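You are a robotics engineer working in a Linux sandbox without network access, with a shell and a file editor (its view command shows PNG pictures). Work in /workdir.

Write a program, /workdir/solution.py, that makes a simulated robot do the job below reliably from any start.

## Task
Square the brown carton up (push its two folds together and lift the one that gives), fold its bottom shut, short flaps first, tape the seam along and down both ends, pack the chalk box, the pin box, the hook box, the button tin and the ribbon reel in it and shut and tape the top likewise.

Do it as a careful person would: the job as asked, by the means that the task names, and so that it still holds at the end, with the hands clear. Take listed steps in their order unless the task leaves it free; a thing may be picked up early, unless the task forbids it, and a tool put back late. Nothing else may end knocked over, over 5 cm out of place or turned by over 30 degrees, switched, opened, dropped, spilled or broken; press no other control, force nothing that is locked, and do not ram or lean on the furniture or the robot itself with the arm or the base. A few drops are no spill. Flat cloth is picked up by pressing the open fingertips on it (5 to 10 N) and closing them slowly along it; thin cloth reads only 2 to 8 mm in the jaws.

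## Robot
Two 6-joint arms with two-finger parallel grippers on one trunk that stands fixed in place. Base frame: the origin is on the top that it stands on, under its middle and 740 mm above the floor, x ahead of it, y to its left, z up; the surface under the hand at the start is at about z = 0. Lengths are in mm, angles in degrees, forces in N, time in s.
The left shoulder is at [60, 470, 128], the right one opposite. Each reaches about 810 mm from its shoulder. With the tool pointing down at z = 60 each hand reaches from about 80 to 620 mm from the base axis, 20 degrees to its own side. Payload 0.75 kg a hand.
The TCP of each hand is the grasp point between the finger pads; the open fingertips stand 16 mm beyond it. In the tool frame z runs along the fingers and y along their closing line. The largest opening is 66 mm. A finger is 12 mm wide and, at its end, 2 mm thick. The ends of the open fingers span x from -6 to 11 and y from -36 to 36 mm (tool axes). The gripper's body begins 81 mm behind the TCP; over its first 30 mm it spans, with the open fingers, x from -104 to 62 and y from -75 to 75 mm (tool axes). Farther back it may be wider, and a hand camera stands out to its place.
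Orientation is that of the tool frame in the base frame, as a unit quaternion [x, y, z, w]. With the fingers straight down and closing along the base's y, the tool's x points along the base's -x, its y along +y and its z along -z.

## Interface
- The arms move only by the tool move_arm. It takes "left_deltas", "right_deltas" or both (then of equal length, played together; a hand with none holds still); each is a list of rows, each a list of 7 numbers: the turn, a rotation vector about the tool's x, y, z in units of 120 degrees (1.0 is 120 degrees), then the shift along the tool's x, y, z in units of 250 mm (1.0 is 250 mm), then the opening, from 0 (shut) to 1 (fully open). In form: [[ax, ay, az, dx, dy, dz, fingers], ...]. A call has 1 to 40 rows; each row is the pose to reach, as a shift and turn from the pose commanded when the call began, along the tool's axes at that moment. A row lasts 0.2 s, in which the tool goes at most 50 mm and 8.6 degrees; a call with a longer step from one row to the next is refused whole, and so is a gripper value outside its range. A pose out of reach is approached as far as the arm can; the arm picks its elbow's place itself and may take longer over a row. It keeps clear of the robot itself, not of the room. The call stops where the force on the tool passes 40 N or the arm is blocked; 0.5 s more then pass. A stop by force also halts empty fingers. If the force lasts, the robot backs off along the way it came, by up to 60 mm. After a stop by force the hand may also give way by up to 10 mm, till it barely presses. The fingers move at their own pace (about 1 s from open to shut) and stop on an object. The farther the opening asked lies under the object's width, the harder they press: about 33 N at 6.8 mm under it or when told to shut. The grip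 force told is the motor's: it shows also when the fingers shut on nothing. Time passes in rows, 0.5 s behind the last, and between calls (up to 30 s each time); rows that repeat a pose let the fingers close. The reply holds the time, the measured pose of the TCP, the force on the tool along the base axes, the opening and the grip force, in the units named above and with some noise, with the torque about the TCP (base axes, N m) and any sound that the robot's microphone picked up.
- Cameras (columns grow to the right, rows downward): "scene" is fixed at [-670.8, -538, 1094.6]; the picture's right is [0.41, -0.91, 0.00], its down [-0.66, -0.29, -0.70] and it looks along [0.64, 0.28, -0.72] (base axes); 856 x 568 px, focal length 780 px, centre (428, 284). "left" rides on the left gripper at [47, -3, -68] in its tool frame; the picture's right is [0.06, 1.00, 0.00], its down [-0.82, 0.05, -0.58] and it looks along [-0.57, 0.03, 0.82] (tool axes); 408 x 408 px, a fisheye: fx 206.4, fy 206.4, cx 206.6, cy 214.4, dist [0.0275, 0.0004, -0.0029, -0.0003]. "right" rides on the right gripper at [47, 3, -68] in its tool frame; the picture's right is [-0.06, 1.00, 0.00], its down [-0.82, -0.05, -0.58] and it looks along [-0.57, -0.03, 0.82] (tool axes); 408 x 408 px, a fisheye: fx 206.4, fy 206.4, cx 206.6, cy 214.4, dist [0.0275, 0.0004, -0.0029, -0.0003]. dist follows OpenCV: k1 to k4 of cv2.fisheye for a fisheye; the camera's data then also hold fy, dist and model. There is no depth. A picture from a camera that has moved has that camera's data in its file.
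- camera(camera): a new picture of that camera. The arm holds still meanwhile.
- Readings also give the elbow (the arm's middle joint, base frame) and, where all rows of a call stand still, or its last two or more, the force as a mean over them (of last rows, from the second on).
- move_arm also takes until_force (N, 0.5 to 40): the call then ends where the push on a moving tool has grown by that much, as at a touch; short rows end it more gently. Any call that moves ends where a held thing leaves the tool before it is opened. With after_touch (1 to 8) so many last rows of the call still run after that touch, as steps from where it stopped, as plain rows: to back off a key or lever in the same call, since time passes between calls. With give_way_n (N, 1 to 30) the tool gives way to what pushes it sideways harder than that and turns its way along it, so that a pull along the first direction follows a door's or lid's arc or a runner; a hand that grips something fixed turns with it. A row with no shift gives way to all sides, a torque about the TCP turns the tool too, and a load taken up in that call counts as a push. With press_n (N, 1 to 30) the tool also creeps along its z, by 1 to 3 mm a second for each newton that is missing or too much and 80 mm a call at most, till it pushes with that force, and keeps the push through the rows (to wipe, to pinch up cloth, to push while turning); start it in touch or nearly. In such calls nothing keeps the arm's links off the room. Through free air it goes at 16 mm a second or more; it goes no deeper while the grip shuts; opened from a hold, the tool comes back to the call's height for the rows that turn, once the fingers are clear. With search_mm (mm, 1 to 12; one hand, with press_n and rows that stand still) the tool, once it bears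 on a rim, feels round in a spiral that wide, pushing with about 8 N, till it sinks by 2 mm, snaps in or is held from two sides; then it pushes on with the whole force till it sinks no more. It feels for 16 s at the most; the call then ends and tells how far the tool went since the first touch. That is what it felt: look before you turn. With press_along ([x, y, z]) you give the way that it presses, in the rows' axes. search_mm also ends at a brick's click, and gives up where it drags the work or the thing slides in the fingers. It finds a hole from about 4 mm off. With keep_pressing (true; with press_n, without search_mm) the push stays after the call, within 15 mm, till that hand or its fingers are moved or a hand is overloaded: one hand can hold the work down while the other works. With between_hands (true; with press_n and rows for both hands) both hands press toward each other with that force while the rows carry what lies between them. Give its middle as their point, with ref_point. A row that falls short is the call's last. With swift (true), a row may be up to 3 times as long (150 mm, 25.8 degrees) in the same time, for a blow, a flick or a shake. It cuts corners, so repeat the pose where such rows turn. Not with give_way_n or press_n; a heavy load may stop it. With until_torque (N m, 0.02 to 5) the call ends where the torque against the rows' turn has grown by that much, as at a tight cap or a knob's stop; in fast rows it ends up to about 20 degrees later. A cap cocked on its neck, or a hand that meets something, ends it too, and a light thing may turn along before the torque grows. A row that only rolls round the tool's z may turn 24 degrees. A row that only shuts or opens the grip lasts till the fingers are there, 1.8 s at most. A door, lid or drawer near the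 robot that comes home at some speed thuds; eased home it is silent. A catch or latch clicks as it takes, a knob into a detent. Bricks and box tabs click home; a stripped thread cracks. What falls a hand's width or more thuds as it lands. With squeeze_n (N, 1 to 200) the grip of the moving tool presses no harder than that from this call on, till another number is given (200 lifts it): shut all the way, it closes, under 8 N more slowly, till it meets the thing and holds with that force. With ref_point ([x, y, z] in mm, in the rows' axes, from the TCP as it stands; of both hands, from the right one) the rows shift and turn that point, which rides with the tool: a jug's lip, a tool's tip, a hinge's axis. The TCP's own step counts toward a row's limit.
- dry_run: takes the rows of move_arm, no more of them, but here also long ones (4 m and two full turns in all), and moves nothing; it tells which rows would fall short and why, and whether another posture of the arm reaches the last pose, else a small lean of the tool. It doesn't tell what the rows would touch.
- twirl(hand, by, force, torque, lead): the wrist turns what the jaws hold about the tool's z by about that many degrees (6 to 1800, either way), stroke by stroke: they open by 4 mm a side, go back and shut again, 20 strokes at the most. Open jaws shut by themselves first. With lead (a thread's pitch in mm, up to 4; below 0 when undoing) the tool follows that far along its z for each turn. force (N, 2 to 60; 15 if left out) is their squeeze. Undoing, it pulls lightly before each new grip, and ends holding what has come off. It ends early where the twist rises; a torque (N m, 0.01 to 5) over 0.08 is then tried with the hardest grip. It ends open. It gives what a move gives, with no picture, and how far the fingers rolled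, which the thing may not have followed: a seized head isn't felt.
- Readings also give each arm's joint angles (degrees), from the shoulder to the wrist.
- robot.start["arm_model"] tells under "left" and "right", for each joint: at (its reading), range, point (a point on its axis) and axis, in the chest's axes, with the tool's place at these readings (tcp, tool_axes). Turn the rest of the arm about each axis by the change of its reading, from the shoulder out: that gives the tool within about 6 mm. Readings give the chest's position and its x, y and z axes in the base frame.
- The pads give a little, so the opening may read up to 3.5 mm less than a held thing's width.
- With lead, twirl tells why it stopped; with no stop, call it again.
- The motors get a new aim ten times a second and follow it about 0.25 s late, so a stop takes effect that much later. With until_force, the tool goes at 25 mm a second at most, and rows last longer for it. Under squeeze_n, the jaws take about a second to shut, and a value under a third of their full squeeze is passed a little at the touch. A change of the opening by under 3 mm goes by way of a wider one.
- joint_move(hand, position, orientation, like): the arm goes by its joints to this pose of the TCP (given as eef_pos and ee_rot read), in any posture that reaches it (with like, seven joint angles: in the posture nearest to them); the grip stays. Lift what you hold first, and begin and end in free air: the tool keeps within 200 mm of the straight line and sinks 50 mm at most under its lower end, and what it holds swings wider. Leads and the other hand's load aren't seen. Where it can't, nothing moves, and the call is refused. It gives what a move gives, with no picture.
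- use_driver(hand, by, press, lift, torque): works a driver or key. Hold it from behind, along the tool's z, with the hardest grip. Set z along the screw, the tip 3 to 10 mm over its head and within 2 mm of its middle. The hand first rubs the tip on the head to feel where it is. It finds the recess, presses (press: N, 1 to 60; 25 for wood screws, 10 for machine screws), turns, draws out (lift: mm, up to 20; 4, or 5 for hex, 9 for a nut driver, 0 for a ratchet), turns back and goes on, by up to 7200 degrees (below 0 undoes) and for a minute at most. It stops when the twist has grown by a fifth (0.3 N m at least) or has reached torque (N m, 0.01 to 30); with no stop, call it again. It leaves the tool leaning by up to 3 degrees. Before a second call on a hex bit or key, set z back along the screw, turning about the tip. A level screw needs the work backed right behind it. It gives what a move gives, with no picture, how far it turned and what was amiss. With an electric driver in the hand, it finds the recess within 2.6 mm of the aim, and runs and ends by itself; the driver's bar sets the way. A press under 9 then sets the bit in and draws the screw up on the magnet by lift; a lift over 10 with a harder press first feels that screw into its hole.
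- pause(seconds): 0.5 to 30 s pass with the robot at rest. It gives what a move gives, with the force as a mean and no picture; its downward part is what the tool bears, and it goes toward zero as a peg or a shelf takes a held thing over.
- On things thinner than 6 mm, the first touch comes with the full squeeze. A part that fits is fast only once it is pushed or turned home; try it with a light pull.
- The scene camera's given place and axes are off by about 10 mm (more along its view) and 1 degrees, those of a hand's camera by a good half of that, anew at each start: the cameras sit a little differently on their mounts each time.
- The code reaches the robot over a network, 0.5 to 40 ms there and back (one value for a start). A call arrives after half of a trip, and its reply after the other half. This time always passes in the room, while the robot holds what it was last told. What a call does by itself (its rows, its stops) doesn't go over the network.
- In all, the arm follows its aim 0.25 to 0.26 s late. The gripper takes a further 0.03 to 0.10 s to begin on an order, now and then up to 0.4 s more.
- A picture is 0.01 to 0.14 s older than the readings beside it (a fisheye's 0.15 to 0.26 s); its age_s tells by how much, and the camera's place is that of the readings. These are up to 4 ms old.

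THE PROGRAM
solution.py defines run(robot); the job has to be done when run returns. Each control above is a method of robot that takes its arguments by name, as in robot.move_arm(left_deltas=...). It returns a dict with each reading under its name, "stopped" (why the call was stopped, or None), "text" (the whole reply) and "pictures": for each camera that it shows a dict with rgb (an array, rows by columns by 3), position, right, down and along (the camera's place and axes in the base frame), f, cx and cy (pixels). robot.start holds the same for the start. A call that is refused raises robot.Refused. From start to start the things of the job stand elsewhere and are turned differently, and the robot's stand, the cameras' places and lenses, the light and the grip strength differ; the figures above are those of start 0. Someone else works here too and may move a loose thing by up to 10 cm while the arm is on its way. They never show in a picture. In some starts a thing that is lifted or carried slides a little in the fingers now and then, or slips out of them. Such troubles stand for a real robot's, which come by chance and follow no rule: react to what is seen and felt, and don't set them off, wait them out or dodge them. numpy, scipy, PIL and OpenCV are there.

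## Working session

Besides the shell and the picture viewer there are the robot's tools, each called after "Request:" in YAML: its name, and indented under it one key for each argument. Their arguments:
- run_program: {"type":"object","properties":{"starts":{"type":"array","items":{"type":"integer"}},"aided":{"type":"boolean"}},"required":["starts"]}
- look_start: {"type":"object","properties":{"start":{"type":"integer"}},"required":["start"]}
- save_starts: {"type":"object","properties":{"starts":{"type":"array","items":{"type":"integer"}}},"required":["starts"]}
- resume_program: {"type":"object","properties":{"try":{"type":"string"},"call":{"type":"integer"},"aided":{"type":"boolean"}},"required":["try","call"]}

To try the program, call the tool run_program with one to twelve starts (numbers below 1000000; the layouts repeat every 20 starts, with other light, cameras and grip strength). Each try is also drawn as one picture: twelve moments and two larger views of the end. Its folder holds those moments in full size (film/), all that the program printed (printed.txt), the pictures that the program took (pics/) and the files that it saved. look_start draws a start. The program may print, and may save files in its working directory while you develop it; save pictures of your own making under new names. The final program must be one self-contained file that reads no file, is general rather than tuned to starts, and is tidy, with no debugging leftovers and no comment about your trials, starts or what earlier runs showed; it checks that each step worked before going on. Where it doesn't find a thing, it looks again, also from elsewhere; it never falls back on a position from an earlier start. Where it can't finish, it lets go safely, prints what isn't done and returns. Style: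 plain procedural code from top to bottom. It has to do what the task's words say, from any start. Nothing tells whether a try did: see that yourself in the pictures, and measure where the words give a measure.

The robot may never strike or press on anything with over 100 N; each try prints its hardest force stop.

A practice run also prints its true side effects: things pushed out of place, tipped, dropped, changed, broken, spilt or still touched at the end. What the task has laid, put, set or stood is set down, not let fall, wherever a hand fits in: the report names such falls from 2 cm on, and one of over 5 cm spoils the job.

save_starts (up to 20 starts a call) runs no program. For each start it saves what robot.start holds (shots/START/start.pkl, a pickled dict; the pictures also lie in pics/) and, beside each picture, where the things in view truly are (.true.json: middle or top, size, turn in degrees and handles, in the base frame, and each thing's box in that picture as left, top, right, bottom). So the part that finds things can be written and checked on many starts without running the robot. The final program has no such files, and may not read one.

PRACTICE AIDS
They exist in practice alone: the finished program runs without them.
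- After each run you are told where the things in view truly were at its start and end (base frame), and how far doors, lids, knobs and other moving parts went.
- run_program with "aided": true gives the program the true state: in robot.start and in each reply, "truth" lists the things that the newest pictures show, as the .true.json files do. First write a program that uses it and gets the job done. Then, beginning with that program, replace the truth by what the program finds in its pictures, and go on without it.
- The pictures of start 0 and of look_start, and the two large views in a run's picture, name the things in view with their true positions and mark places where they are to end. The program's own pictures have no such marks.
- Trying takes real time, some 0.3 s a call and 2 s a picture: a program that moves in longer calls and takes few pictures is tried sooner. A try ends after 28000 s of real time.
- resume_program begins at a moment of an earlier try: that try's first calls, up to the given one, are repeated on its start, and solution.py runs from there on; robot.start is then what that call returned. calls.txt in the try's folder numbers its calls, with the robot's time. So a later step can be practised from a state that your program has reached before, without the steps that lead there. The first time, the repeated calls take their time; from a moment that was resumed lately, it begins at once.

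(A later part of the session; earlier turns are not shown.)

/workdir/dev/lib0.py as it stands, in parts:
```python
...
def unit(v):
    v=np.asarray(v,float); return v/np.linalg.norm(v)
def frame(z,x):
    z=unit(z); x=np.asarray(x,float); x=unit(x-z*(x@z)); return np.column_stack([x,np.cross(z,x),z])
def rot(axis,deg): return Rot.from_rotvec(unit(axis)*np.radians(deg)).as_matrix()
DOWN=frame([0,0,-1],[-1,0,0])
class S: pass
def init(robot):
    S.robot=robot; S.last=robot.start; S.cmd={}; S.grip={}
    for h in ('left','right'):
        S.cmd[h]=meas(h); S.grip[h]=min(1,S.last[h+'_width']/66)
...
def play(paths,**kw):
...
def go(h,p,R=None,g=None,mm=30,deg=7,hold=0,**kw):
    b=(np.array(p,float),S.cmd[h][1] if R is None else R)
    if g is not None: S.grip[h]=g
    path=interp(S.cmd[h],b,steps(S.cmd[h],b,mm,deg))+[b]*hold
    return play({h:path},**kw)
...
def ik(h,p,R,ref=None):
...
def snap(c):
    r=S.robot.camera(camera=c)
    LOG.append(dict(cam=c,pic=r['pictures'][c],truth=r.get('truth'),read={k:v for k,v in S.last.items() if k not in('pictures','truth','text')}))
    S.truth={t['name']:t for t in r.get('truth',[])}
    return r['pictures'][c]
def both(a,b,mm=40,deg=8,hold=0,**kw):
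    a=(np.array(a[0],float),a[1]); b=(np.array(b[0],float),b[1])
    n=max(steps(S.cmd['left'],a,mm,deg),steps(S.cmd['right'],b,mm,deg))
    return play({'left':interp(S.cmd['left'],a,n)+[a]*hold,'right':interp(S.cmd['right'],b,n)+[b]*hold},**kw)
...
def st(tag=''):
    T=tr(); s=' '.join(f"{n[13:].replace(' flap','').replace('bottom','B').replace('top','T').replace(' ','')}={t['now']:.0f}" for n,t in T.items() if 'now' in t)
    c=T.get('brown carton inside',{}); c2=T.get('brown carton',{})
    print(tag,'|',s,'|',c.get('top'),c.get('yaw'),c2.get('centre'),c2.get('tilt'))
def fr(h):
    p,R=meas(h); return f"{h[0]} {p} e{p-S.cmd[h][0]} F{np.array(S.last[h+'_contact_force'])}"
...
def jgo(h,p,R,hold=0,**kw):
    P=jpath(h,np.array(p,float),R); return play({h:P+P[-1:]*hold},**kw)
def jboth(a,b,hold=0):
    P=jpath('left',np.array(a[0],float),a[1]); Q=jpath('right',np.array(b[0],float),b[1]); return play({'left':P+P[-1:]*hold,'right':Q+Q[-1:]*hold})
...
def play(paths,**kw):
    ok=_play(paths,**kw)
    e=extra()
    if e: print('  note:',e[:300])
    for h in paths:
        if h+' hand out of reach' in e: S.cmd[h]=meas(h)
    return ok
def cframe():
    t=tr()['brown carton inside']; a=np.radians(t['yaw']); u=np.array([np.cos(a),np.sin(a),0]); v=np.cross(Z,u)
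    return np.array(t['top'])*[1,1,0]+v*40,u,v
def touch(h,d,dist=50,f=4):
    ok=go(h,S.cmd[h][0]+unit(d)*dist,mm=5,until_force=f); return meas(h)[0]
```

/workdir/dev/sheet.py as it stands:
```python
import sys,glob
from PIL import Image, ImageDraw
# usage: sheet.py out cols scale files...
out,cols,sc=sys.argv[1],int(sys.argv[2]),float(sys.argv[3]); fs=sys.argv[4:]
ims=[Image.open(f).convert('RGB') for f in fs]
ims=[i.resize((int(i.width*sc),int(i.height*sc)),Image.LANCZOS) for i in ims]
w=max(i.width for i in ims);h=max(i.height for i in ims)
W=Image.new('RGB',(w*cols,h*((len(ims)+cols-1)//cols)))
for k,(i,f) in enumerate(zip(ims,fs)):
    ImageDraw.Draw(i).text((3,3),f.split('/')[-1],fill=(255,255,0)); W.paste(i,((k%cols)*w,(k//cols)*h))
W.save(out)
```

```bash
cd /workdir; d=$(ls -d runs/* | tail -1); head -14 $d/printed.txt | cut -c1-200; python3 dev/sheet.py dev/a.png 2 0.8 $(ls $d/pics/*scene.png | grep -v 000)
```

```text
r [ 139.  -324.7   28.6] e[0. 0. 0.] F[ 1.2 -1.1  6.2]
r [ 139.4 -323.7   28.3] e[0.4 1.  1.7] F[-2.9 -4.4 14.9]
r [ 245.3 -342.4   28.8] e[-4.7  7.6  3.2] F[-8.3  0.1 18. ]
 | backwall=178 leftwall=2 frontT=0 frontB=0 backT=0 backB=0 leftT=0 leftB=0 | [202.0, -276.0, 78.0] -91.0 [242.0, -276.0, 2.0] 0
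 | backwall=178 leftwall=2 backT=0 frontT=0 backB=0 frontB=0 leftT=0 leftB=0 | [203.0, -277.0, 79.0] -91.0 [242.0, -278.0, 2.0] 0
[ 68.6  43.6  74.9  35.6  26.  -49.8] [ -26.5  -12.6  149.3    0.    43.3 -115.5]
l [ 249.2 -142.4   44.7] e[ 3.8 -0.4  7.8] F[ 1.1 -1.2  0.9] r [ 239.6 -555.7   40.1] e[ 1.5  3.  -0.9] F[ 0.1 -0.6  1.9]
l [ 249.6 -144.2   14.6] e[0. 0. 0.] F[ 0.5 -0.6  0.2]
r [ 241.5 -556.2   16.3] e[0. 0. 0.] F[-0.4  0.1  4.7]
l [ 248.5 -142.5   14.5] e[ 3.1 -0.5 -3.1] F[ 1.4 -4.5  1. ] r [ 238.7 -557.9   18. ] e[ 0.6  0.8 -1.3] F[ 0.8 -0.4 -1.9]
l [ 249.2 -158.7   20.7] e[4.2 3.3 3.1] F[-2.  11.3  2.8] r [ 239.8 -535.3   19.7] e[ 1.2 -6.6  0.4] F[ 1.9 -8.1  0.1]
 | leftwall=2 rightwall=2 leftT=0 rightT=0 backwall=178 leftB=0 frontT=0 backT=0 backB=0 | [202.0, -271.0, 79.0] -91.0 [242.0, -271.0, 2.0] 0
15 l [ 248.5 -159.4   20.9] e[3.5 2.6 3.3] F[-1.3  5.5  2. ] r [ 235.4 -523.    51.4] e[-3.3 -0.8 -3.6] F[ 0.3 -0.4 -2.3]
 | leftwall=2 rightwall=2 leftT=-0 backwall=178 rightT=0 leftB=0 backT=0 frontT=0 backB=1 | [201.0, -271.0, 79.0] -92.0 [240.0, -272.0, 2.0] 0
```

View /workdir/dev/a.png

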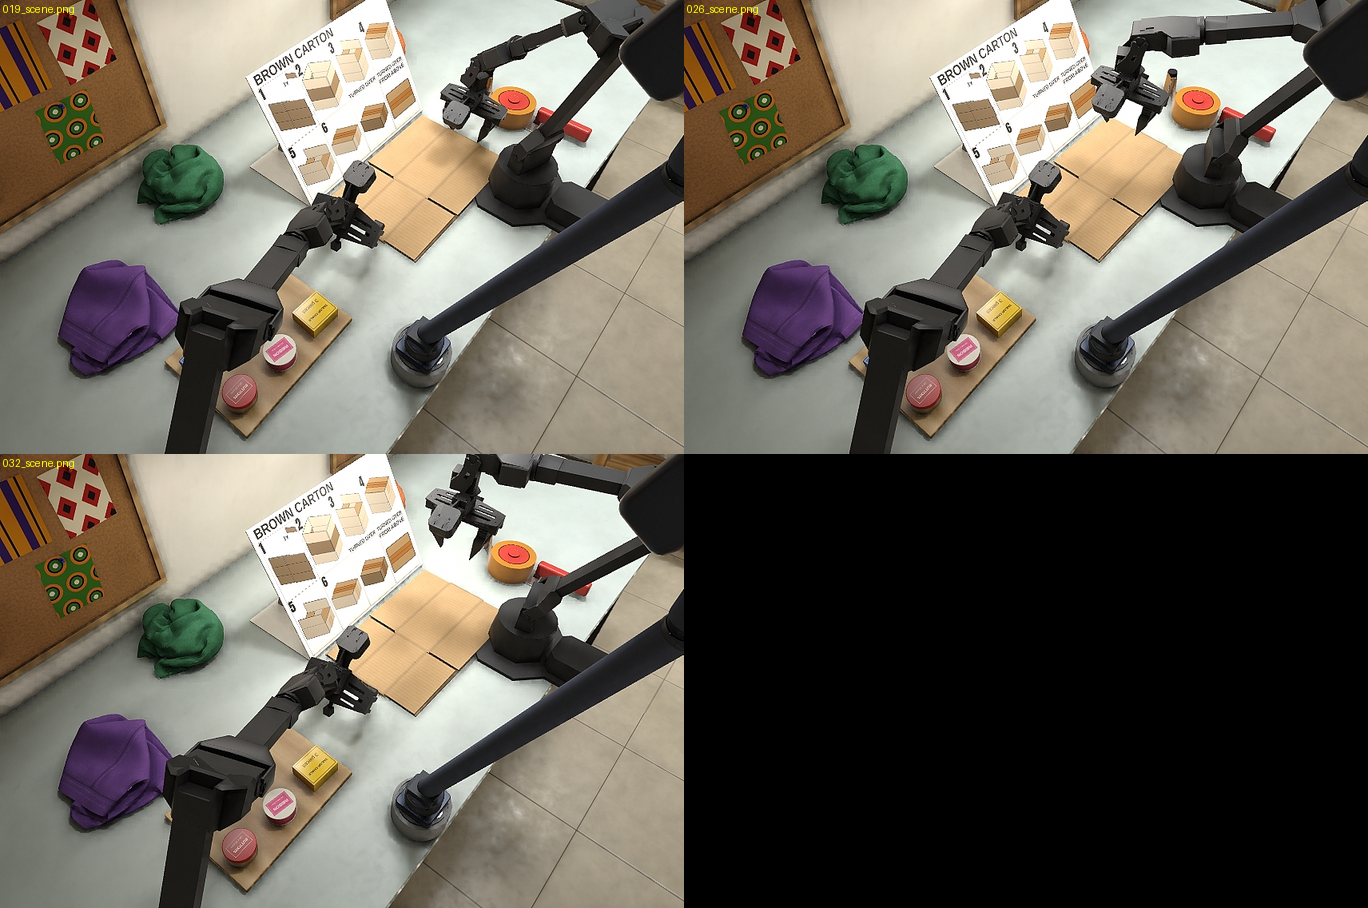

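```bash
cd /workdir; sed -n 1,16p runs/011_start11/calls.txt | tr '\n' ';'; cat > dev/e6.py <<'E'
def run(robot):
    init(robot)
    c,u,v=cframe()
    pl,RL=S.cmd['left']; pr,RR=S.cmd['right']
    print(fr('left'),fr('right'))
    hinge=c+110*u
    pl=pl+u*22; pr=pr-u*30
    for k in range(3):
        pl=pl+u*2; pr=pr-u*5
        both((pl,RL),(pr,RR),mm=5,hold=2); print(fr('left'),fr('right')); st()
    for k in range(8):
        pr=pr+Z*4-u*(1+k*0.3)
        go('right',pr,hold=1); print(fr('left'),fr('right')); st()
    snap('scene'); snap('right')
E
cat dev/lib0.py dev/e6.py > solution.py
```

```text
1 2.2 s move_arm;2 4.6 s move_arm;3 5.7 s move_arm;4 9.1 s move_arm;5 10.4 s move_arm;6 14.2 s move_arm;7 16.0 s move_arm;8 16.0 s camera;9 16.0 s camera;10 18.4 s move_arm;11 20.4 s move_arm;12 21.5 s move_arm;13 23.9 s move_arm;14 23.9 s camera;15 23.9 s camera;16 24.0 s camera;
```

Request:
resume_program:
  try: "runs/011_start11"
  call: 12
  aided: true

```text
start 11: the program ran to its end; ended at 34 s after 13 calls; force stops 0; side effects: none; picture: runs/012_start11/film.png
truly, at the start (base frame, mm): brown carton middle [138.0, -253.0, 2.0], turned -92.0 degrees; chalk box middle [188.0, 60.0, 26.0], turned 87.0 degrees; brown carton inside top [99.0, -251.0, 79.0], turned -92.0 degrees; pin box middle [282.0, 242.0, 23.0], turned 95.0 degrees; hook box middle [284.0, 142.0, 25.0], turned 91.0 degrees; button tin middle [184.0, 246.0, 26.0], turned 91.0 degrees; ribbon reel middle [184.0, 154.0, 26.0], turned 81.0 degrees; carton leaflet middle [470.0, -345.0, 133.0], turned -90.0 degrees; trimmings board middle [234.0, 153.0, 6.0], turned 91.0 degrees; brown carton front top flap middle [222.0, -256.0, 2.0], turned to 0.0 degrees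 (shut 90.0, open 0.0); brown carton left top flap middle [220.0, -221.0, 8.0], turned to 0.0 degrees (shut 90.0, open 0.0); brown carton back top flap middle [216.0, -406.0, 11.0], turned to 0.0 degrees (shut 90.0, open 0.0); brown carton left wall middle [140.0, -217.0, 8.0], turned to 2.0 degrees (shut 90.0, open 0.0); brown carton back wall middle [132.0, -402.0, 11.0], turned to 178.0 degrees (shut 90.0, open 0.0); green t-shirt middle [633.0, 4.0, 29.0]; purple shorts middle [465.0, 284.0, 22.0]
truly, at the end (base frame, mm): brown carton middle [244.0, -241.0, 2.0], turned -92.0 degrees; chalk box middle [188.0, 60.0, 26.0], turned 87.0 degrees; brown carton inside top [205.0, -239.0, 79.0], turned -92.0 degrees; pin box middle [282.0, 242.0, 23.0], turned 95.0 degrees; hook box middle [284.0, 142.0, 25.0], turned 91.0 degrees; button tin middle [184.0, 246.0, 26.0], turned 91.0 degrees; ribbon reel middle [184.0, 154.0, 26.0], turned 81.0 degrees; brown carton left wall middle [246.0, -206.0, 8.0], turned to 2.0 degrees (shut 90.0, open 0.0); brown carton right wall middle [238.0, -426.0, 5.0], turned to 2.0 degrees (shut 90.0, open 0.0); brown carton left top flap middle [326.0, -208.0, 8.0], turned to 0.0 degrees (shut 90.0, open 0.0); brown carton left bottom flap middle [166.0, -203.0, 9.0], turned to 0.0 degrees (shut 90.0, open 0.0); brown carton front top flap middle [328.0, -244.0, 2.0], turned to 0.1 degrees (shut 90.0, open 0.0); brown carton front bottom flap middle [161.0, -238.0, 2.0], turned to 0.1 degrees (shut 90.0, open 0.0); brown carton back wall middle [239.0, -390.0, 11.0], turned to 178.0 degrees (shut 90.0, open 0.0); brown carton right top flap middle [317.0, -428.0, 4.0], turned to 0.1 degrees (shut 90.0, open 0.0); brown carton back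 bottom flap middle [155.0, -387.0, 11.0], turned to 0.9 degrees (shut 90.0, open 0.0)
truly, parts that move: brown carton front top flap turns from 90 (shut) to 0 (open) degrees: 0 at the start, 0 to 0.1 on the way, 0.1 at the end; brown carton left top flap turns from 90 (shut) to 0 (open) degrees: 0 at the start, 0 to 0 on the way, 0 at the end; brown carton back top flap turns from 90 (shut) to 0 (open) degrees: 0 at the start, 0 to 0.1 on the way, 0.1 at the end; brown carton left wall turns from 90 (shut) to 0 (open) degrees: 2 at the start, 2 to 2 on the way, 2 at the end; brown carton back wall turns from 90 (shut) to 0 (open) degrees: 178 at the start, 178 to 178 on the way, 178 at the end; brown carton front bottom flap turns from 90 (shut) to 0 (open) degrees: 0 at the start, 0 to 0.1 on the way, 0.1 at the end; brown carton back bottom flap turns from 90 (shut) to 0 (open) degrees: 0 at the start, 0 to 0.9 on the way, 0.9 at the end; brown carton left bottom flap turns from 90 (shut) to 0 (open) degrees: 0 at the start, 0 to 0 on the way, 0 at the end
[ 251.4 -165.1   22.7] e[3.1 3.4 8.3] F[-1.1  5.9  1.9] r [ 238.9 -521.8   20.2] e[-0.1 -3.8  0.9] F[ 2.6 -3.2 -0.1]
 | leftwall=2 leftT=0 leftB=0 backwall=178 frontT=0 frontB=0 backB=0 backT=0 | [207.0, -256.0, 79.0] -91.0 [246.0, -256.0, 2.0] 0
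l [ 250.5 -168.5   23. ] e[2.2 2.  8.6] F[-2.1  5.4  2.5] r [ 239.3 -516.6   20.1] e[ 0.3 -3.6  0.8] F[ 2.5 -1.8  0.5]
 | leftwall=2 leftT=0 leftB=0 frontT=0 backwall=178 frontB=0 backB=0 backT=0 | [206.0, -250.0, 79.0] -91.0 [246.0, -251.0, 2.0] 0
l [ 250.4 -168.7   23.1] e[2.1 1.8 8.7] F[-1.2  5.5  1.4] r [ 237.1 -515.1   22.5] e[-1.9 -3.1 -0.8] F[ 1.2 -3.  -2.4]
 | leftwall=2 leftT=0 leftB=0 frontT=0 backwall=178 frontB=0 backB=0 backT=0 | [206.0, -248.0, 79.0] -92.0 [245.0, -249.0, 2.0] 0
l [ 250.4 -168.9   23.3] e[2.1 1.6 8.9] F[-1.9  5.7  3.2] r [ 234.5 -513.4   24.9] e[-4.5 -2.7 -2.4] F[ 0.9 -4.3 -2.8]
 | leftwall=2 leftT=0 leftB=0 frontT=0 backwall=178 frontB=0 backB=0 backT=0 | [205.0, -246.0, 80.0] -92.0 [244.0, -248.0, 3.0] 1
l [ 250.3 -169.1   23.5] e[2.  1.4 9.1] F[-2.   6.8  4.8] r [ 233.5 -512.4   28.3] e[-5.5 -3.3 -3. ] F[-0.5 -3.6 -3.3]
 | leftwall=2 leftT=0 leftB=0 frontT=0 backwall=178 frontB=0 backB=0 backT=0 | [205.0, -244.0, 81.0] -92.0 [244.0, -247.0, 4.0] 1
l [ 250.4 -169.3   23.8] e[2.1 1.2 9.4] F[-1.9  5.9  4. ] r [ 233.4 -511.8   32.5] e[-5.6 -4.6 -2.8] F[ 0.4 -5.2 -2.2]
 | leftwall=2 leftT=0 leftB=0 frontT=0 backwall=178 frontB=0 backB=0 backT=0 | [205.0, -243.0, 82.0] -92.0 [244.0, -247.0, 5.0] 2
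l [ 250.6 -169.4   24. ] e[2.3 1.1 9.6] F[-1.6  6.7  5.3] r [ 233.4 -510.8   36.3] e[-5.6 -5.8 -3. ] F[ 0.9 -6.8 -3.2]
 | leftwall=2 leftT=0 leftB=0 frontT=0 backwall=178 frontB=0 backB=0 backT=0 | [205.0, -242.0, 83.0] -92.0 [244.0, -246.0, 6.0] 2
l [ 250.9 -169.6   24.4] e[ 2.6  0.9 10. ] F[-1.4  6.8  6.7] r [ 233.2 -509.4   40.4] e[-5.8 -6.9 -2.9] F[-1.1 -8.3 -2.8]
 | leftwall=2 leftT=0 leftB=0 frontT=0 backwall=178 frontB=0 backB=0 backT=0 | [205.0, -240.0, 84.0] -92.0 [244.0, -246.0, 8.0] 3
l [ 251.  -169.5   24.8] e[ 2.7  1.  10.4] F[-1.6  7.3  6.7] r [ 232.8 -508.2   43.4] e[-6.2 -8.5 -3.9] F[  0.2 -10.   -4.1]
 | leftwall=2 leftT=0 leftB=0 frontT=0 backwall=178 frontB=0 backB=0 backT=0 | [205.0, -239.0, 85.0] -92.0 [244.0, -245.0, 9.0] 4
l [ 247.3 -170.7   23.9] e[-1.  -0.2  9.5] F[-0.1  2.6  1.1] r [ 233.6 -497.4   47.5] e[-5.4 -0.8 -3.8] F[-0.1 -0.1 -1.7]
 | leftwall=2 leftT=0 leftB=0 frontT=0 frontB=0 backwall=178 backB=1 backT=0 | [205.0, -239.0, 79.0] -92.0 [244.0, -241.0, 2.0] 0
```

```bash
cd /workdir; cat > dev/e6.py <<'E'
def tilted(d,deg,x): return frame(unit(d)*np.sin(np.radians(deg))-Z*np.cos(np.radians(deg)),x)
def run(robot):
    init(robot)
    c,u,v=cframe()
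    fl=c-110*u; frr=c+261*u; hinge=c+110*u
    RL=tilted(u,33,-v); RR=tilted(-u,17,-v)
    S.grip['left']=0; S.grip['right']=0.8
    off=RR[:,1]*np.sign(RR[:,1]@u)*26.5+RR[:,2]*16
    pl=fl-u*12-RL[:,2]*16; pr=frr+u*12-off
    print(ik('left',pl,RL),ik('right',pr,RR))
    jboth((pl+Z*100,RL),(pr+Z*100,RR))
    both((pl+Z*20,RL),(pr+Z*20,RR),hold=2); print(fr('left'),fr('right'))
    pl[2]=touch('left',-Z)[2]-4; print(fr('left'))
    pr[2]=touch('right',-Z)[2]+0; print(fr('right'))
    both((pl,RL),(pr,RR),hold=2); print(fr('left'),fr('right'))
    snap('left'); snap('right')
    pl=pl+u*14; pr=pr-u*26
    both((pl,RL),(pr,RR),mm=5,hold=2); print(fr('left'),fr('right')); st()
    r=150-14
    p0=pr+u*14-150*u
    for th0,th1 in ((0,5),(5,10),(10,20),(20,30),(30,50),(50,70),(70,90)):
        path=[(p0+u*r*np.cos(np.radians(th))+Z*(r*np.sin(np.radians(th))),RR) for th in np.linspace(th0,th1,5)[1:]]
        play({'right':path}); print(th1,fr('left'),fr('right')); st()
    snap('scene')
    both((S.cmd['left'][0]-u*30+Z*5,RL),(S.cmd['right'][0]+u*60+Z*60,RR),mm=10); st()
    for k in range(2): S.last=robot.pause(seconds=3); st()
    snap('scene')
E
cat dev/lib0.py dev/e6.py > solution.py
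```

```text
(no output)
```

Request:
resume_program:
  try: "runs/011_start11"
  call: 5
  aided: true

```text
start 11: the program ran to its end; ended at 40 s after 20 calls; force stops 0; side effects: none; picture: runs/013_start11/film.png
truly, at the start (base frame, mm): brown carton middle [138.0, -253.0, 2.0], turned -92.0 degrees; chalk box middle [188.0, 60.0, 26.0], turned 87.0 degrees; brown carton inside top [99.0, -251.0, 79.0], turned -92.0 degrees; pin box middle [282.0, 242.0, 23.0], turned 95.0 degrees; hook box middle [284.0, 142.0, 25.0], turned 91.0 degrees; button tin middle [184.0, 246.0, 26.0], turned 91.0 degrees; ribbon reel middle [184.0, 154.0, 26.0], turned 81.0 degrees; carton leaflet middle [470.0, -345.0, 133.0], turned -90.0 degrees; trimmings board middle [234.0, 153.0, 6.0], turned 91.0 degrees; brown carton front top flap middle [222.0, -256.0, 2.0], turned to 0.0 degrees (shut 90.0, open 0.0); brown carton left top flap middle [220.0, -221.0, 8.0], turned to 0.0 degrees (shut 90.0, open 0.0); brown carton back top flap middle [216.0, -406.0, 11.0], turned to 0.0 degrees (shut 90.0, open 0.0); brown carton left wall middle [140.0, -217.0, 8.0], turned to 2.0 degrees (shut 90.0, open 0.0); brown carton back wall middle [132.0, -402.0, 11.0], turned to 178.0 degrees (shut 90.0, open 0.0); green t-shirt middle [633.0, 4.0, 29.0]; purple shorts middle [465.0, 284.0, 22.0]
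truly, at the end (base frame, mm): brown carton middle [239.0, -276.0, 2.0], turned -89.0 degrees; chalk box middle [188.0, 60.0, 26.0], turned 87.0 degrees; brown carton inside top [199.0, -277.0, 79.0], turned -89.0 degrees; button tin middle [184.0, 246.0, 26.0], turned 91.0 degrees; ribbon reel middle [184.0, 154.0, 26.0], turned 81.0 degrees; brown carton left wall middle [238.0, -241.0, 8.0], turned to 2.0 degrees (shut 90.0, open 0.0); brown carton left top flap middle [318.0, -240.0, 8.0], turned to 0.1 degrees (shut 90.0, open 0.0); brown carton left bottom flap middle [158.0, -242.0, 9.0], turned to -0.5 degrees (shut 90.0, open 0.0); brown carton front top flap middle [322.0, -275.0, 2.0], turned to 0.3 degrees (shut 90.0, open 0.0); brown carton front bottom flap middle [155.0, -277.0, 2.0], turned to 0.5 degrees (shut 90.0, open 0.0); brown carton back wall middle [240.0, -426.0, 11.0], turned to 178.0 degrees (shut 90.0, open 0.0); brown carton back bottom flap middle [156.0, -427.0, 11.0], turned to 0.8 degrees (shut 90.0, open 0.0); brown carton back top flap middle [324.0, -425.0, 11.0], turned to 0.1 degrees (shut 90.0, open 0.0); carton leaflet middle [470.0, -345.0, 133.0], turned -90.0 degrees; trimmings board middle [234.0, 153.0, 6.0], turned 91.0 degrees; red tape gun middle [160.0, -685.0, 29.0], turned 0.0 degrees
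truly, parts that move: brown carton front top flap turns from 90 (shut) to 0 (open) degrees: 0 at the start, 0 to 0.3 on the way, 0.3 at the end; brown carton left top flap turns from 90 (shut) to 0 (open) degrees: 0 at the start, 0 to 0.1 on the way, 0.1 at the end; brown carton back top flap turns from 90 (shut) to 0 (open) degrees: 0 at the start, 0 to 0.1 on the way, 0.1 at the end; brown carton left wall turns from 90 (shut) to 0 (open) degrees: 2 at the start, 2 to 5.4 on the way, 2 at the end; brown carton back wall turns from 90 (shut) to 0 (open) degrees: 178 at the start, 174.6 to 178 on the way, 178 at the end; brown carton front bottom flap turns from 90 (shut) to 0 (open) degrees: 0 at the start, 0 to 0.5 on the way, 0.5 at the end; brown carton back bottom flap turns from 90 (shut) to 0 (open) degrees: 0 at the start, 0 to 3.8 on the way, 0.8 at the end; brown carton left bottom flap turns from 90 (shut) to 0 (open) degrees: 0 at the start, -6.3 to 0 on the way, -0.5 at the end
2] e[ 1.1 -6.1 -0.4] F[ 1.9 -6.1  4.4]
 | rightwall=2 leftwall=2 backwall=178 rightT=0 rightB=0 leftT=0 leftB=0 backT=0 backB=0 | [202.0, -276.0, 79.0] -90.0 [242.0, -276.0, 2.0] 0
5 l [ 247.1 -155.4    9.5] e[5.1 4.9 4.3] F[-1.3  9.9  3.8] r [ 239.7 -507.6   32.8] e[-2.3 -4.8 -3.7] F[-0.3 -6.3 -1.2]
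 | rightwall=2 leftwall=2 backwall=178 rightT=0 rightB=0 leftT=0 leftB=0 backT=0 backB=0 | [201.0, -272.0, 81.0] -91.0 [241.0, -275.0, 4.0] 1
10 l [ 247.3 -155.4    9.5] e[5.3 4.9 4.3] F[-0.5  9.8  2.6] r [ 239.6 -507.3   44.7] e[-2.4 -6.  -3.5] F[ 0.  -6.8 -2.1]
 | rightwall=2 leftwall=2 backwall=178 rightT=0 rightB=0 leftT=0 leftB=0 backT=0 backB=0 | [201.0, -270.0, 84.0] -91.0 [240.0, -275.0, 8.0] 3
20 l [ 248.  -155.2    9.6] e[6.  5.1 4.4] F[-1.9  9.4  4.3] r [ 238.2 -504.2   64.1] e[-3.8 -9.1 -7. ] F[  1.6  -9.6 -12. ]
 | rightwall=5 leftwall=5 backwall=175 rightT=0 rightB=-3 leftT=0 backT=0 leftB=-6 backB=4 | [190.0, -268.0, 86.0] -91.0 [240.0, -273.0, 16.0] 9
30 l [ 242.8 -157.     9.7] e[0.8 3.3 4.5] F[-1.2  3.8  0.1] r [ 238.8 -485.7   88. ] e[-3.2 -0.6 -4.6] F[-0.2  0.4 -2.2]
 | leftwall=2 rightwall=2 backwall=178 leftT=0 rightB=-0 leftB=-0 rightT=0 backB=1 backT=0 | [199.0, -277.0, 81.0] -89.0 [239.0, -276.0, 4.0] 1
50 l [ 242.8 -157.2    9.7] e[0.8 3.1 4.5] F[-1.4  3.8  1.2] r [ 238.8 -456.8  122.5] e[-3.2 -2.  -6.3] F[ 0.9  0.7 -0.8]
 | leftwall=2 leftT=0 backwall=178 rightwall=2 leftB=-0 rightB=-0 backB=1 frontT=0 rightT=0 | [199.0, -277.0, 81.0] -89.0 [239.0, -276.0, 4.0] 1
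70 l [ 242.8 -157.3    9.7] e[0.8 3.  4.5] F[-1.2  3.7  1.9] r [ 239.4 -416.3  146. ] e[-2.6 -2.4 -6.4] F[-0.1  0.  -1.5]
 | leftwall=2 leftT=0 leftB=-0 backwall=178 frontT=0 rightwall=2 frontB=0 backB=1 backT=0 | [199.0, -278.0, 81.0] -89.0 [239.0, -276.0, 4.0] 1
90 l [ 242.8 -157.5    9.7] e[0.8 2.8 4.5] F[-2.1  3.6  1.9] r [ 238.1 -369.5  155.6] e[-3.9 -2.2 -5. ] F[-2.  -0.7 -0.7]
 | leftwall=2 leftT=0 leftB=-0 frontT=0 frontB=0 backwall=178 backB=1 rightwall=2 backT=0 | [199.0, -278.0, 81.0] -89.0 [239.0, -276.0, 4.0] 1
 | leftwall=2 leftT=0 leftB=-0 frontT=0 frontB=0 backwall=178 rightwall=2 backB=1 backT=0 rightB=-0 | [199.0, -277.0, 79.0] -89.0 [239.0, -276.0, 2.0] 0
 | leftwall=2 leftT=0 leftB=-0 frontT=0 frontB=0 backwall=178 rightwall=2 backB=1 backT=0 rightB=-0 | [199.0, -277.0, 79.0] -89.0 [239.0, -276.0, 2.0] 0
 | leftwall=2 leftT=0 leftB=-0 frontT=0 frontB=0 backwall=178 rightwall=2 backB=1 backT=0 rightB=-0 | [199.0, -277.0, 79.0] -89.0 [239.0, -276.0, 2.0] 0
```

```bash
cd /workdir; d=$(ls -d runs/* | tail -1); head -14 $d/printed.txt | cut -c1-200; python3 dev/sheet.py dev/a.png 2 0.8 $(ls $d/pics/*scene.png | grep -v 000 | tail -2)
```

```text
[70.3 46.8 64.5 17.2 38.5 59.7] [-32.9  -9.  146.1  17.7  53.7 -44.8]
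l [ 243.8 -147.5   42.3] e[ 1.8 -1.2  8.9] F[-0.4  0.3  0.9] r [ 246.6 -528.5   48.6] e[4.6 0.8 5.6] F[ 0.4 -0.3  2.2]
l [ 244.3 -148.4    9.2] e[0. 0. 0.] F[ 1.3 -3.8  2.6]
r [ 248.6 -530.    24.6] e[0. 0. 0.] F[ 0.1 -0.3  7.1]
l [ 243.1 -146.1    9.5] e[1.1 0.2 4.3] F[0.1 1.5 3. ] r [ 246.  -530.7   24.4] e[ 4.  -1.4 -0.2] F[ 4.6 -1.6  1.7]
l [ 244.  -156.5    9.4] e[2.  3.8 4.2] F[-0.8  8.3  1.6] r [ 243.1 -509.4   24.2] e[ 1.1 -6.1 -0.4] F[ 1.9 -6.1  4.4]
 | rightwall=2 leftwall=2 backwall=178 rightT=0 rightB=0 leftT=0 leftB=0 backT=0 backB=0 | [202.0, -276.0, 79.0] -90.0 [242.0, -276.0, 2.0] 0
5 l [ 247.1 -155.4    9.5] e[5.1 4.9 4.3] F[-1.3  9.9  3.8] r [ 239.7 -507.6   32.8] e[-2.3 -4.8 -3.7] F[-0.3 -6.3 -1.2]
 | rightwall=2 leftwall=2 backwall=178 rightT=0 rightB=0 leftT=0 leftB=0 backT=0 backB=0 | [201.0, -272.0, 81.0] -91.0 [241.0, -275.0, 4.0] 1
10 l [ 247.3 -155.4    9.5] e[5.3 4.9 4.3] F[-0.5  9.8  2.6] r [ 239.6 -507.3   44.7] e[-2.4 -6.  -3.5] F[ 0.  -6.8 -2.1]
 | rightwall=2 leftwall=2 backwall=178 rightT=0 rightB=0 leftT=0 leftB=0 backT=0 backB=0 | [201.0, -270.0, 84.0] -91.0 [240.0, -275.0, 8.0] 3
20 l [ 248.  -155.2    9.6] e[6.  5.1 4.4] F[-1.9  9.4  4.3] r [ 238.2 -504.2   64.1] e[-3.8 -9.1 -7. ] F[  1.6  -9.6 -12. ]
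 | rightwall=5 leftwall=5 backwall=175 rightT=0 rightB=-3 leftT=0 backT=0 leftB=-6 backB=4 | [190.0, -268.0, 86.0] -91.0 [240.0, -273.0, 16.0] 9
30 l [ 242.8 -157.     9.7] e[0.8 3.3 4.5] F[-1.2  3.8  0.1] r [ 238.8 -485.7   88. ] e[-3.2 -0.6 -4.6] F[-0.2  0.4 -2.2]
```

View /workdir/dev/a.png

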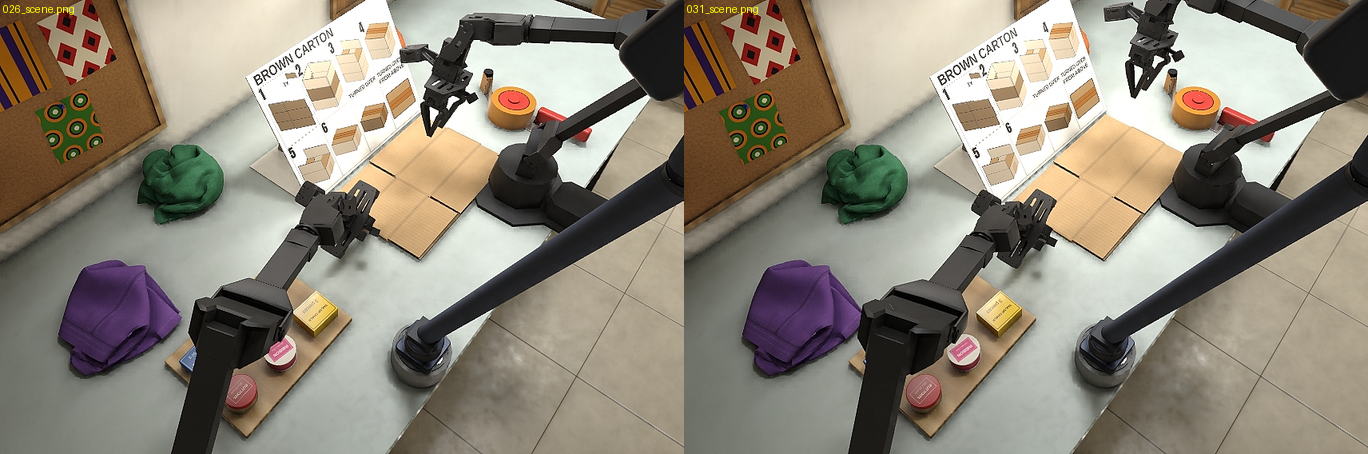

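```bash
cd /workdir; cat >> dev/lib0.py <<'E'
def tilted(d,deg,x): return frame(unit(d)*np.sin(np.radians(deg))-Z*np.cos(np.radians(deg)),x)
E
cat > dev/e7.py <<'E'
def run(robot):
    init(robot)
    c,u,v=cframe(); m=c+40*u
    R=rot(Z,60)@DOWN
    jgo('left',[250,250,250],DOWN)
    jgo('right',m+Z*60,R); p=touch('right',-Z,60)
    go('right',p-Z*1,hold=2)
    go('right',[192,-135,p[2]-5],rot(Z,-6)@R,mm=15,hold=2); print(fr('right')); st()
    go('right',S.cmd['right'][0]+Z*120); jgo('right',[220,-380,150],DOWN)
    c,u,v=cframe()
    fl=c-110*u; frr=c+261*u; hinge=c+110*u
    RL=tilted(u,25,-v); RR=tilted(-u,15,-v)
    S.grip['left']=0; S.grip['right']=0.8
    off=RR[:,1]*np.sign(RR[:,1]@u)*26.5+RR[:,2]*16
    pl=fl-u*12-RL[:,2]*16; pr=frr+u*12-off
    jboth((pl+Z*100,RL),(pr+Z*100,RR))
    both((pl+Z*20,RL),(pr+Z*20,RR),hold=2)
    pl[2]=touch('left',-Z)[2]-4
    pr[2]=touch('right',-Z)[2]+0
    both((pl,RL),(pr,RR),hold=2); print(fr('left'),fr('right'))
    pl=pl+u*14; pr=pr-u*22
    for k in range(9):
        both((pl,RL),(pr,RR),mm=5,hold=2); print(fr('left'),fr('right')); st()
        pl=pl+u*3; pr=pr-u*3+Z*1
    snap('scene')
E
cat dev/lib0.py dev/e7.py > solution.py
```

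```text
(no output)
```

Request:
run_program:
  starts: [9]
  aided: true

```text
start 9: the program ran to its end; ended at 37 s after 22 calls; force stops 5, the hardest at 47 N; side effects: carton is still touched; carton right is still touched; carton back is still touched; picture: runs/014_start9/film.png
truly, at the start (base frame, mm): brown carton middle [139.0, -283.0, 2.0], turned -84.0 degrees; chalk box middle [246.0, 290.0, 26.0], turned -115.0 degrees; brown carton inside top [99.0, -287.0, 79.0], turned -84.0 degrees; pin box middle [89.0, 158.0, 23.0], turned -108.0 degrees; hook box middle [126.0, 251.0, 25.0], turned -112.0 degrees; button tin middle [178.0, 117.0, 26.0], turned -111.0 degrees; ribbon reel middle [214.0, 202.0, 26.0], turned -121.0 degrees; carton leaflet middle [420.0, -295.0, 133.0], turned -90.0 degrees; green t-shirt middle [583.0, 54.0, 29.0]; brown carton left top flap middle [215.0, -241.0, 8.0], turned to 0.0 degrees (shut 90.0, open 0.0); brown carton front top flap middle [222.0, -275.0, 2.0], turned to 0.0 degrees (shut 90.0, open 0.0); trimmings board middle [168.0, 222.0, 6.0], turned -111.0 degrees; brown carton back top flap middle [237.0, -424.0, 11.0], turned to 0.0 degrees (shut 90.0, open 0.0); purple shorts middle [415.0, 334.0, 22.0]; brown carton left wall middle [135.0, -249.0, 8.0], turned to 2.0 degrees (shut 90.0, open 0.0); brown carton back wall middle [154.0, -433.0, 11.0], turned to 178.0 degrees (shut 90.0, open 0.0)
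truly, at the end (base frame, mm): brown carton middle [208.0, -99.0, 2.0], turned -94.0 degrees; chalk box middle [246.0, 290.0, 26.0], turned -115.0 degrees; brown carton inside top [168.0, -96.0, 79.0], turned -94.0 degrees; pin box middle [89.0, 158.0, 23.0], turned -108.0 degrees; hook box middle [126.0, 251.0, 25.0], turned -112.0 degrees; button tin middle [178.0, 117.0, 26.0], turned -111.0 degrees; ribbon reel middle [214.0, 202.0, 26.0], turned -121.0 degrees; brown carton left wall middle [210.0, -64.0, 8.0], turned to 2.0 degrees (shut 90.0, open 0.0); brown carton back wall middle [198.0, -248.0, 11.0], turned to 178.0 degrees (shut 90.0, open 0.0); brown carton left top flap middle [290.0, -69.0, 8.0], turned to 0.0 degrees (shut 90.0, open 0.0); brown carton left bottom flap middle [131.0, -58.0, 8.0], turned to 0.0 degrees (shut 90.0, open 0.0); brown carton back top flap middle [281.0, -254.0, 11.0], turned to 0.0 degrees (shut 90.0, open 0.0); brown carton back bottom flap middle [114.0, -242.0, 11.0], turned to 0.0 degrees (shut 90.0, open 0.0); brown carton front top flap middle [292.0, -105.0, 2.0], turned to 0.1 degrees (shut 90.0, open 0.0); brown carton front bottom flap middle [124.0, -93.0, 2.0], turned to 0.2 degrees (shut 90.0, open 0.0); trimmings board middle [168.0, 222.0, 6.0], turned -111.0 degrees
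truly, parts that move: brown carton left top flap turns from 90 (shut) to 0 (open) degrees: 0 at the start, 0 to 0 on the way, 0 at the end; brown carton front top flap turns from 90 (shut) to 0 (open) degrees: 0 at the start, 0 to 0.1 on the way, 0.1 at the end; brown carton back top flap turns from 90 (shut) to 0 (open) degrees: 0 at the start, 0 to 0 on the way, 0 at the end; brown carton left wall turns from 90 (shut) to 0 (open) degrees: 2 at the start, 2 to 2 on the way, 2 at the end; brown carton back wall turns from 90 (shut) to 0 (open) degrees: 178 at the start, 178 to 178 on the way, 178 at the end; brown carton left bottom flap turns from 90 (shut) to 0 (open) degrees: 0 at the start, 0 to 0 on the way, 0 at the end; brown carton front bottom flap turns from 90 (shut) to 0 (open) degrees: 0 at the start, 0 to 0.2 on the way, 0.2 at the end; brown carton back bottom flap turns from 90 (shut) to 0 (open) degrees: 0 at the start, 0 to 0 on the way, 0 at the end
7.3] e[3.8 5.9 4.3] F[-2.9 16.7 11.4] r [ 190.7 -338.1   21.2] e[ 0.7 -9.9 -1.3] F[ -3.3 -20.2  20.2]
 | leftwall=2 backwall=178 leftT=0 leftB=0 backT=0 backB=0 frontT=0 frontB=0 | [155.0, -98.0, 79.0] -92.0 [195.0, -99.0, 2.0] 0
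l [200.4  15.8  17.3] e[4.5 8.8 4.3] F[-3.7 21.7 15.6] r [ 190.7 -338.1   21.2] e[  0.6 -12.9  -2.3] F[ -5.9 -24.5  23.1]
 | leftwall=2 backwall=178 leftT=0 leftB=0 backT=0 backB=0 frontT=0 frontB=0 | [155.0, -98.0, 79.0] -92.0 [195.0, -99.0, 2.0] 0
l [204.5  15.5  17.1] e[ 8.7 11.5  4.1] F[-3.  28.7 19.3] r [ 190.8 -337.2   21. ] e[  0.7 -15.   -3.5] F[ -5.8 -30.   24.7]
 | leftwall=2 backwall=178 leftT=0 leftB=0 backT=0 backB=0 frontT=0 frontB=0 | [158.0, -97.0, 79.0] -92.0 [198.0, -99.0, 2.0] 0
STOPPED stopped in row 3 (right hand): the force on the tool passed its limit at 43 N (the readings are from after the
l [207.2  15.2  17.3] e[0. 0. 0.] F[-1.2  5.5  6.1] r [ 190.9 -335.    22.1] e[0. 0. 0.] F[-3.1 -5.4  3.5]
 | leftwall=2 backwall=178 leftT=0 backT=0 leftB=0 backB=0 frontT=0 frontB=0 | [160.0, -98.0, 79.0] -93.0 [200.0, -99.0, 2.0] 0
STOPPED stopped in row 6 (left hand): the force on the tool passed its limit at 41 N (the readings are from after the 
l [209.9  15.8  17.4] e[0. 0. 0.] F[-0.4  2.9  4. ] r [ 192.1 -338.4   20.8] e[0. 0. 0.] F[-0.7 -5.6  0.4]
 | leftwall=2 backwall=178 leftT=0 leftB=0 backT=0 backB=0 frontT=0 frontB=0 | [162.0, -97.0, 79.0] -93.0 [202.0, -99.0, 2.0] 0
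STOPPED stopped in row 7 (left hand): the force on the tool passed its limit at 43 N (the readings are from after the 
l [212.8  15.7  17.2] e[0. 0. 0.] F[-1.4  3.5  4.3] r [ 192.8 -338.2   20.8] e[0. 0. 0.] F[ 0.1 -4.8  0. ]
 | leftwall=2 backwall=178 leftT=0 leftB=0 backT=0 backB=0 frontT=0 frontB=0 | [165.0, -97.0, 79.0] -93.0 [204.0, -99.0, 2.0] 0
STOPPED stopped in row 6 (left hand): the force on the tool passed its limit at 44 N (the readings are from after the 
l [215.9  15.5  17.4] e[0. 0. 0.] F[0.5 3.8 4. ] r [ 193.1 -337.8   20.7] e[0. 0. 0.] F[-1.2 -5.1  0.6]
 | leftwall=2 backwall=178 leftT=0 leftB=0 backT=0 backB=0 frontT=0 frontB=0 | [167.0, -96.0, 79.0] -94.0 [206.0, -99.0, 2.0] 0
STOPPED stopped in row 7 (left hand): the force on the tool passed its limit at 47 N (the readings are from after the 
l [218.2  15.8  17.4] e[0. 0. 0.] F[-1.4  3.5  4. ] r [ 193.3 -337.4   20.2] e[0. 0. 0.] F[ 0.1 -4.1  0.5]
 | leftwall=2 backwall=178 leftT=0 leftB=0 backT=0 backB=0 frontT=0 frontB=0 | [168.0, -96.0, 79.0] -94.0 [208.0, -99.0, 2.0] 0
```

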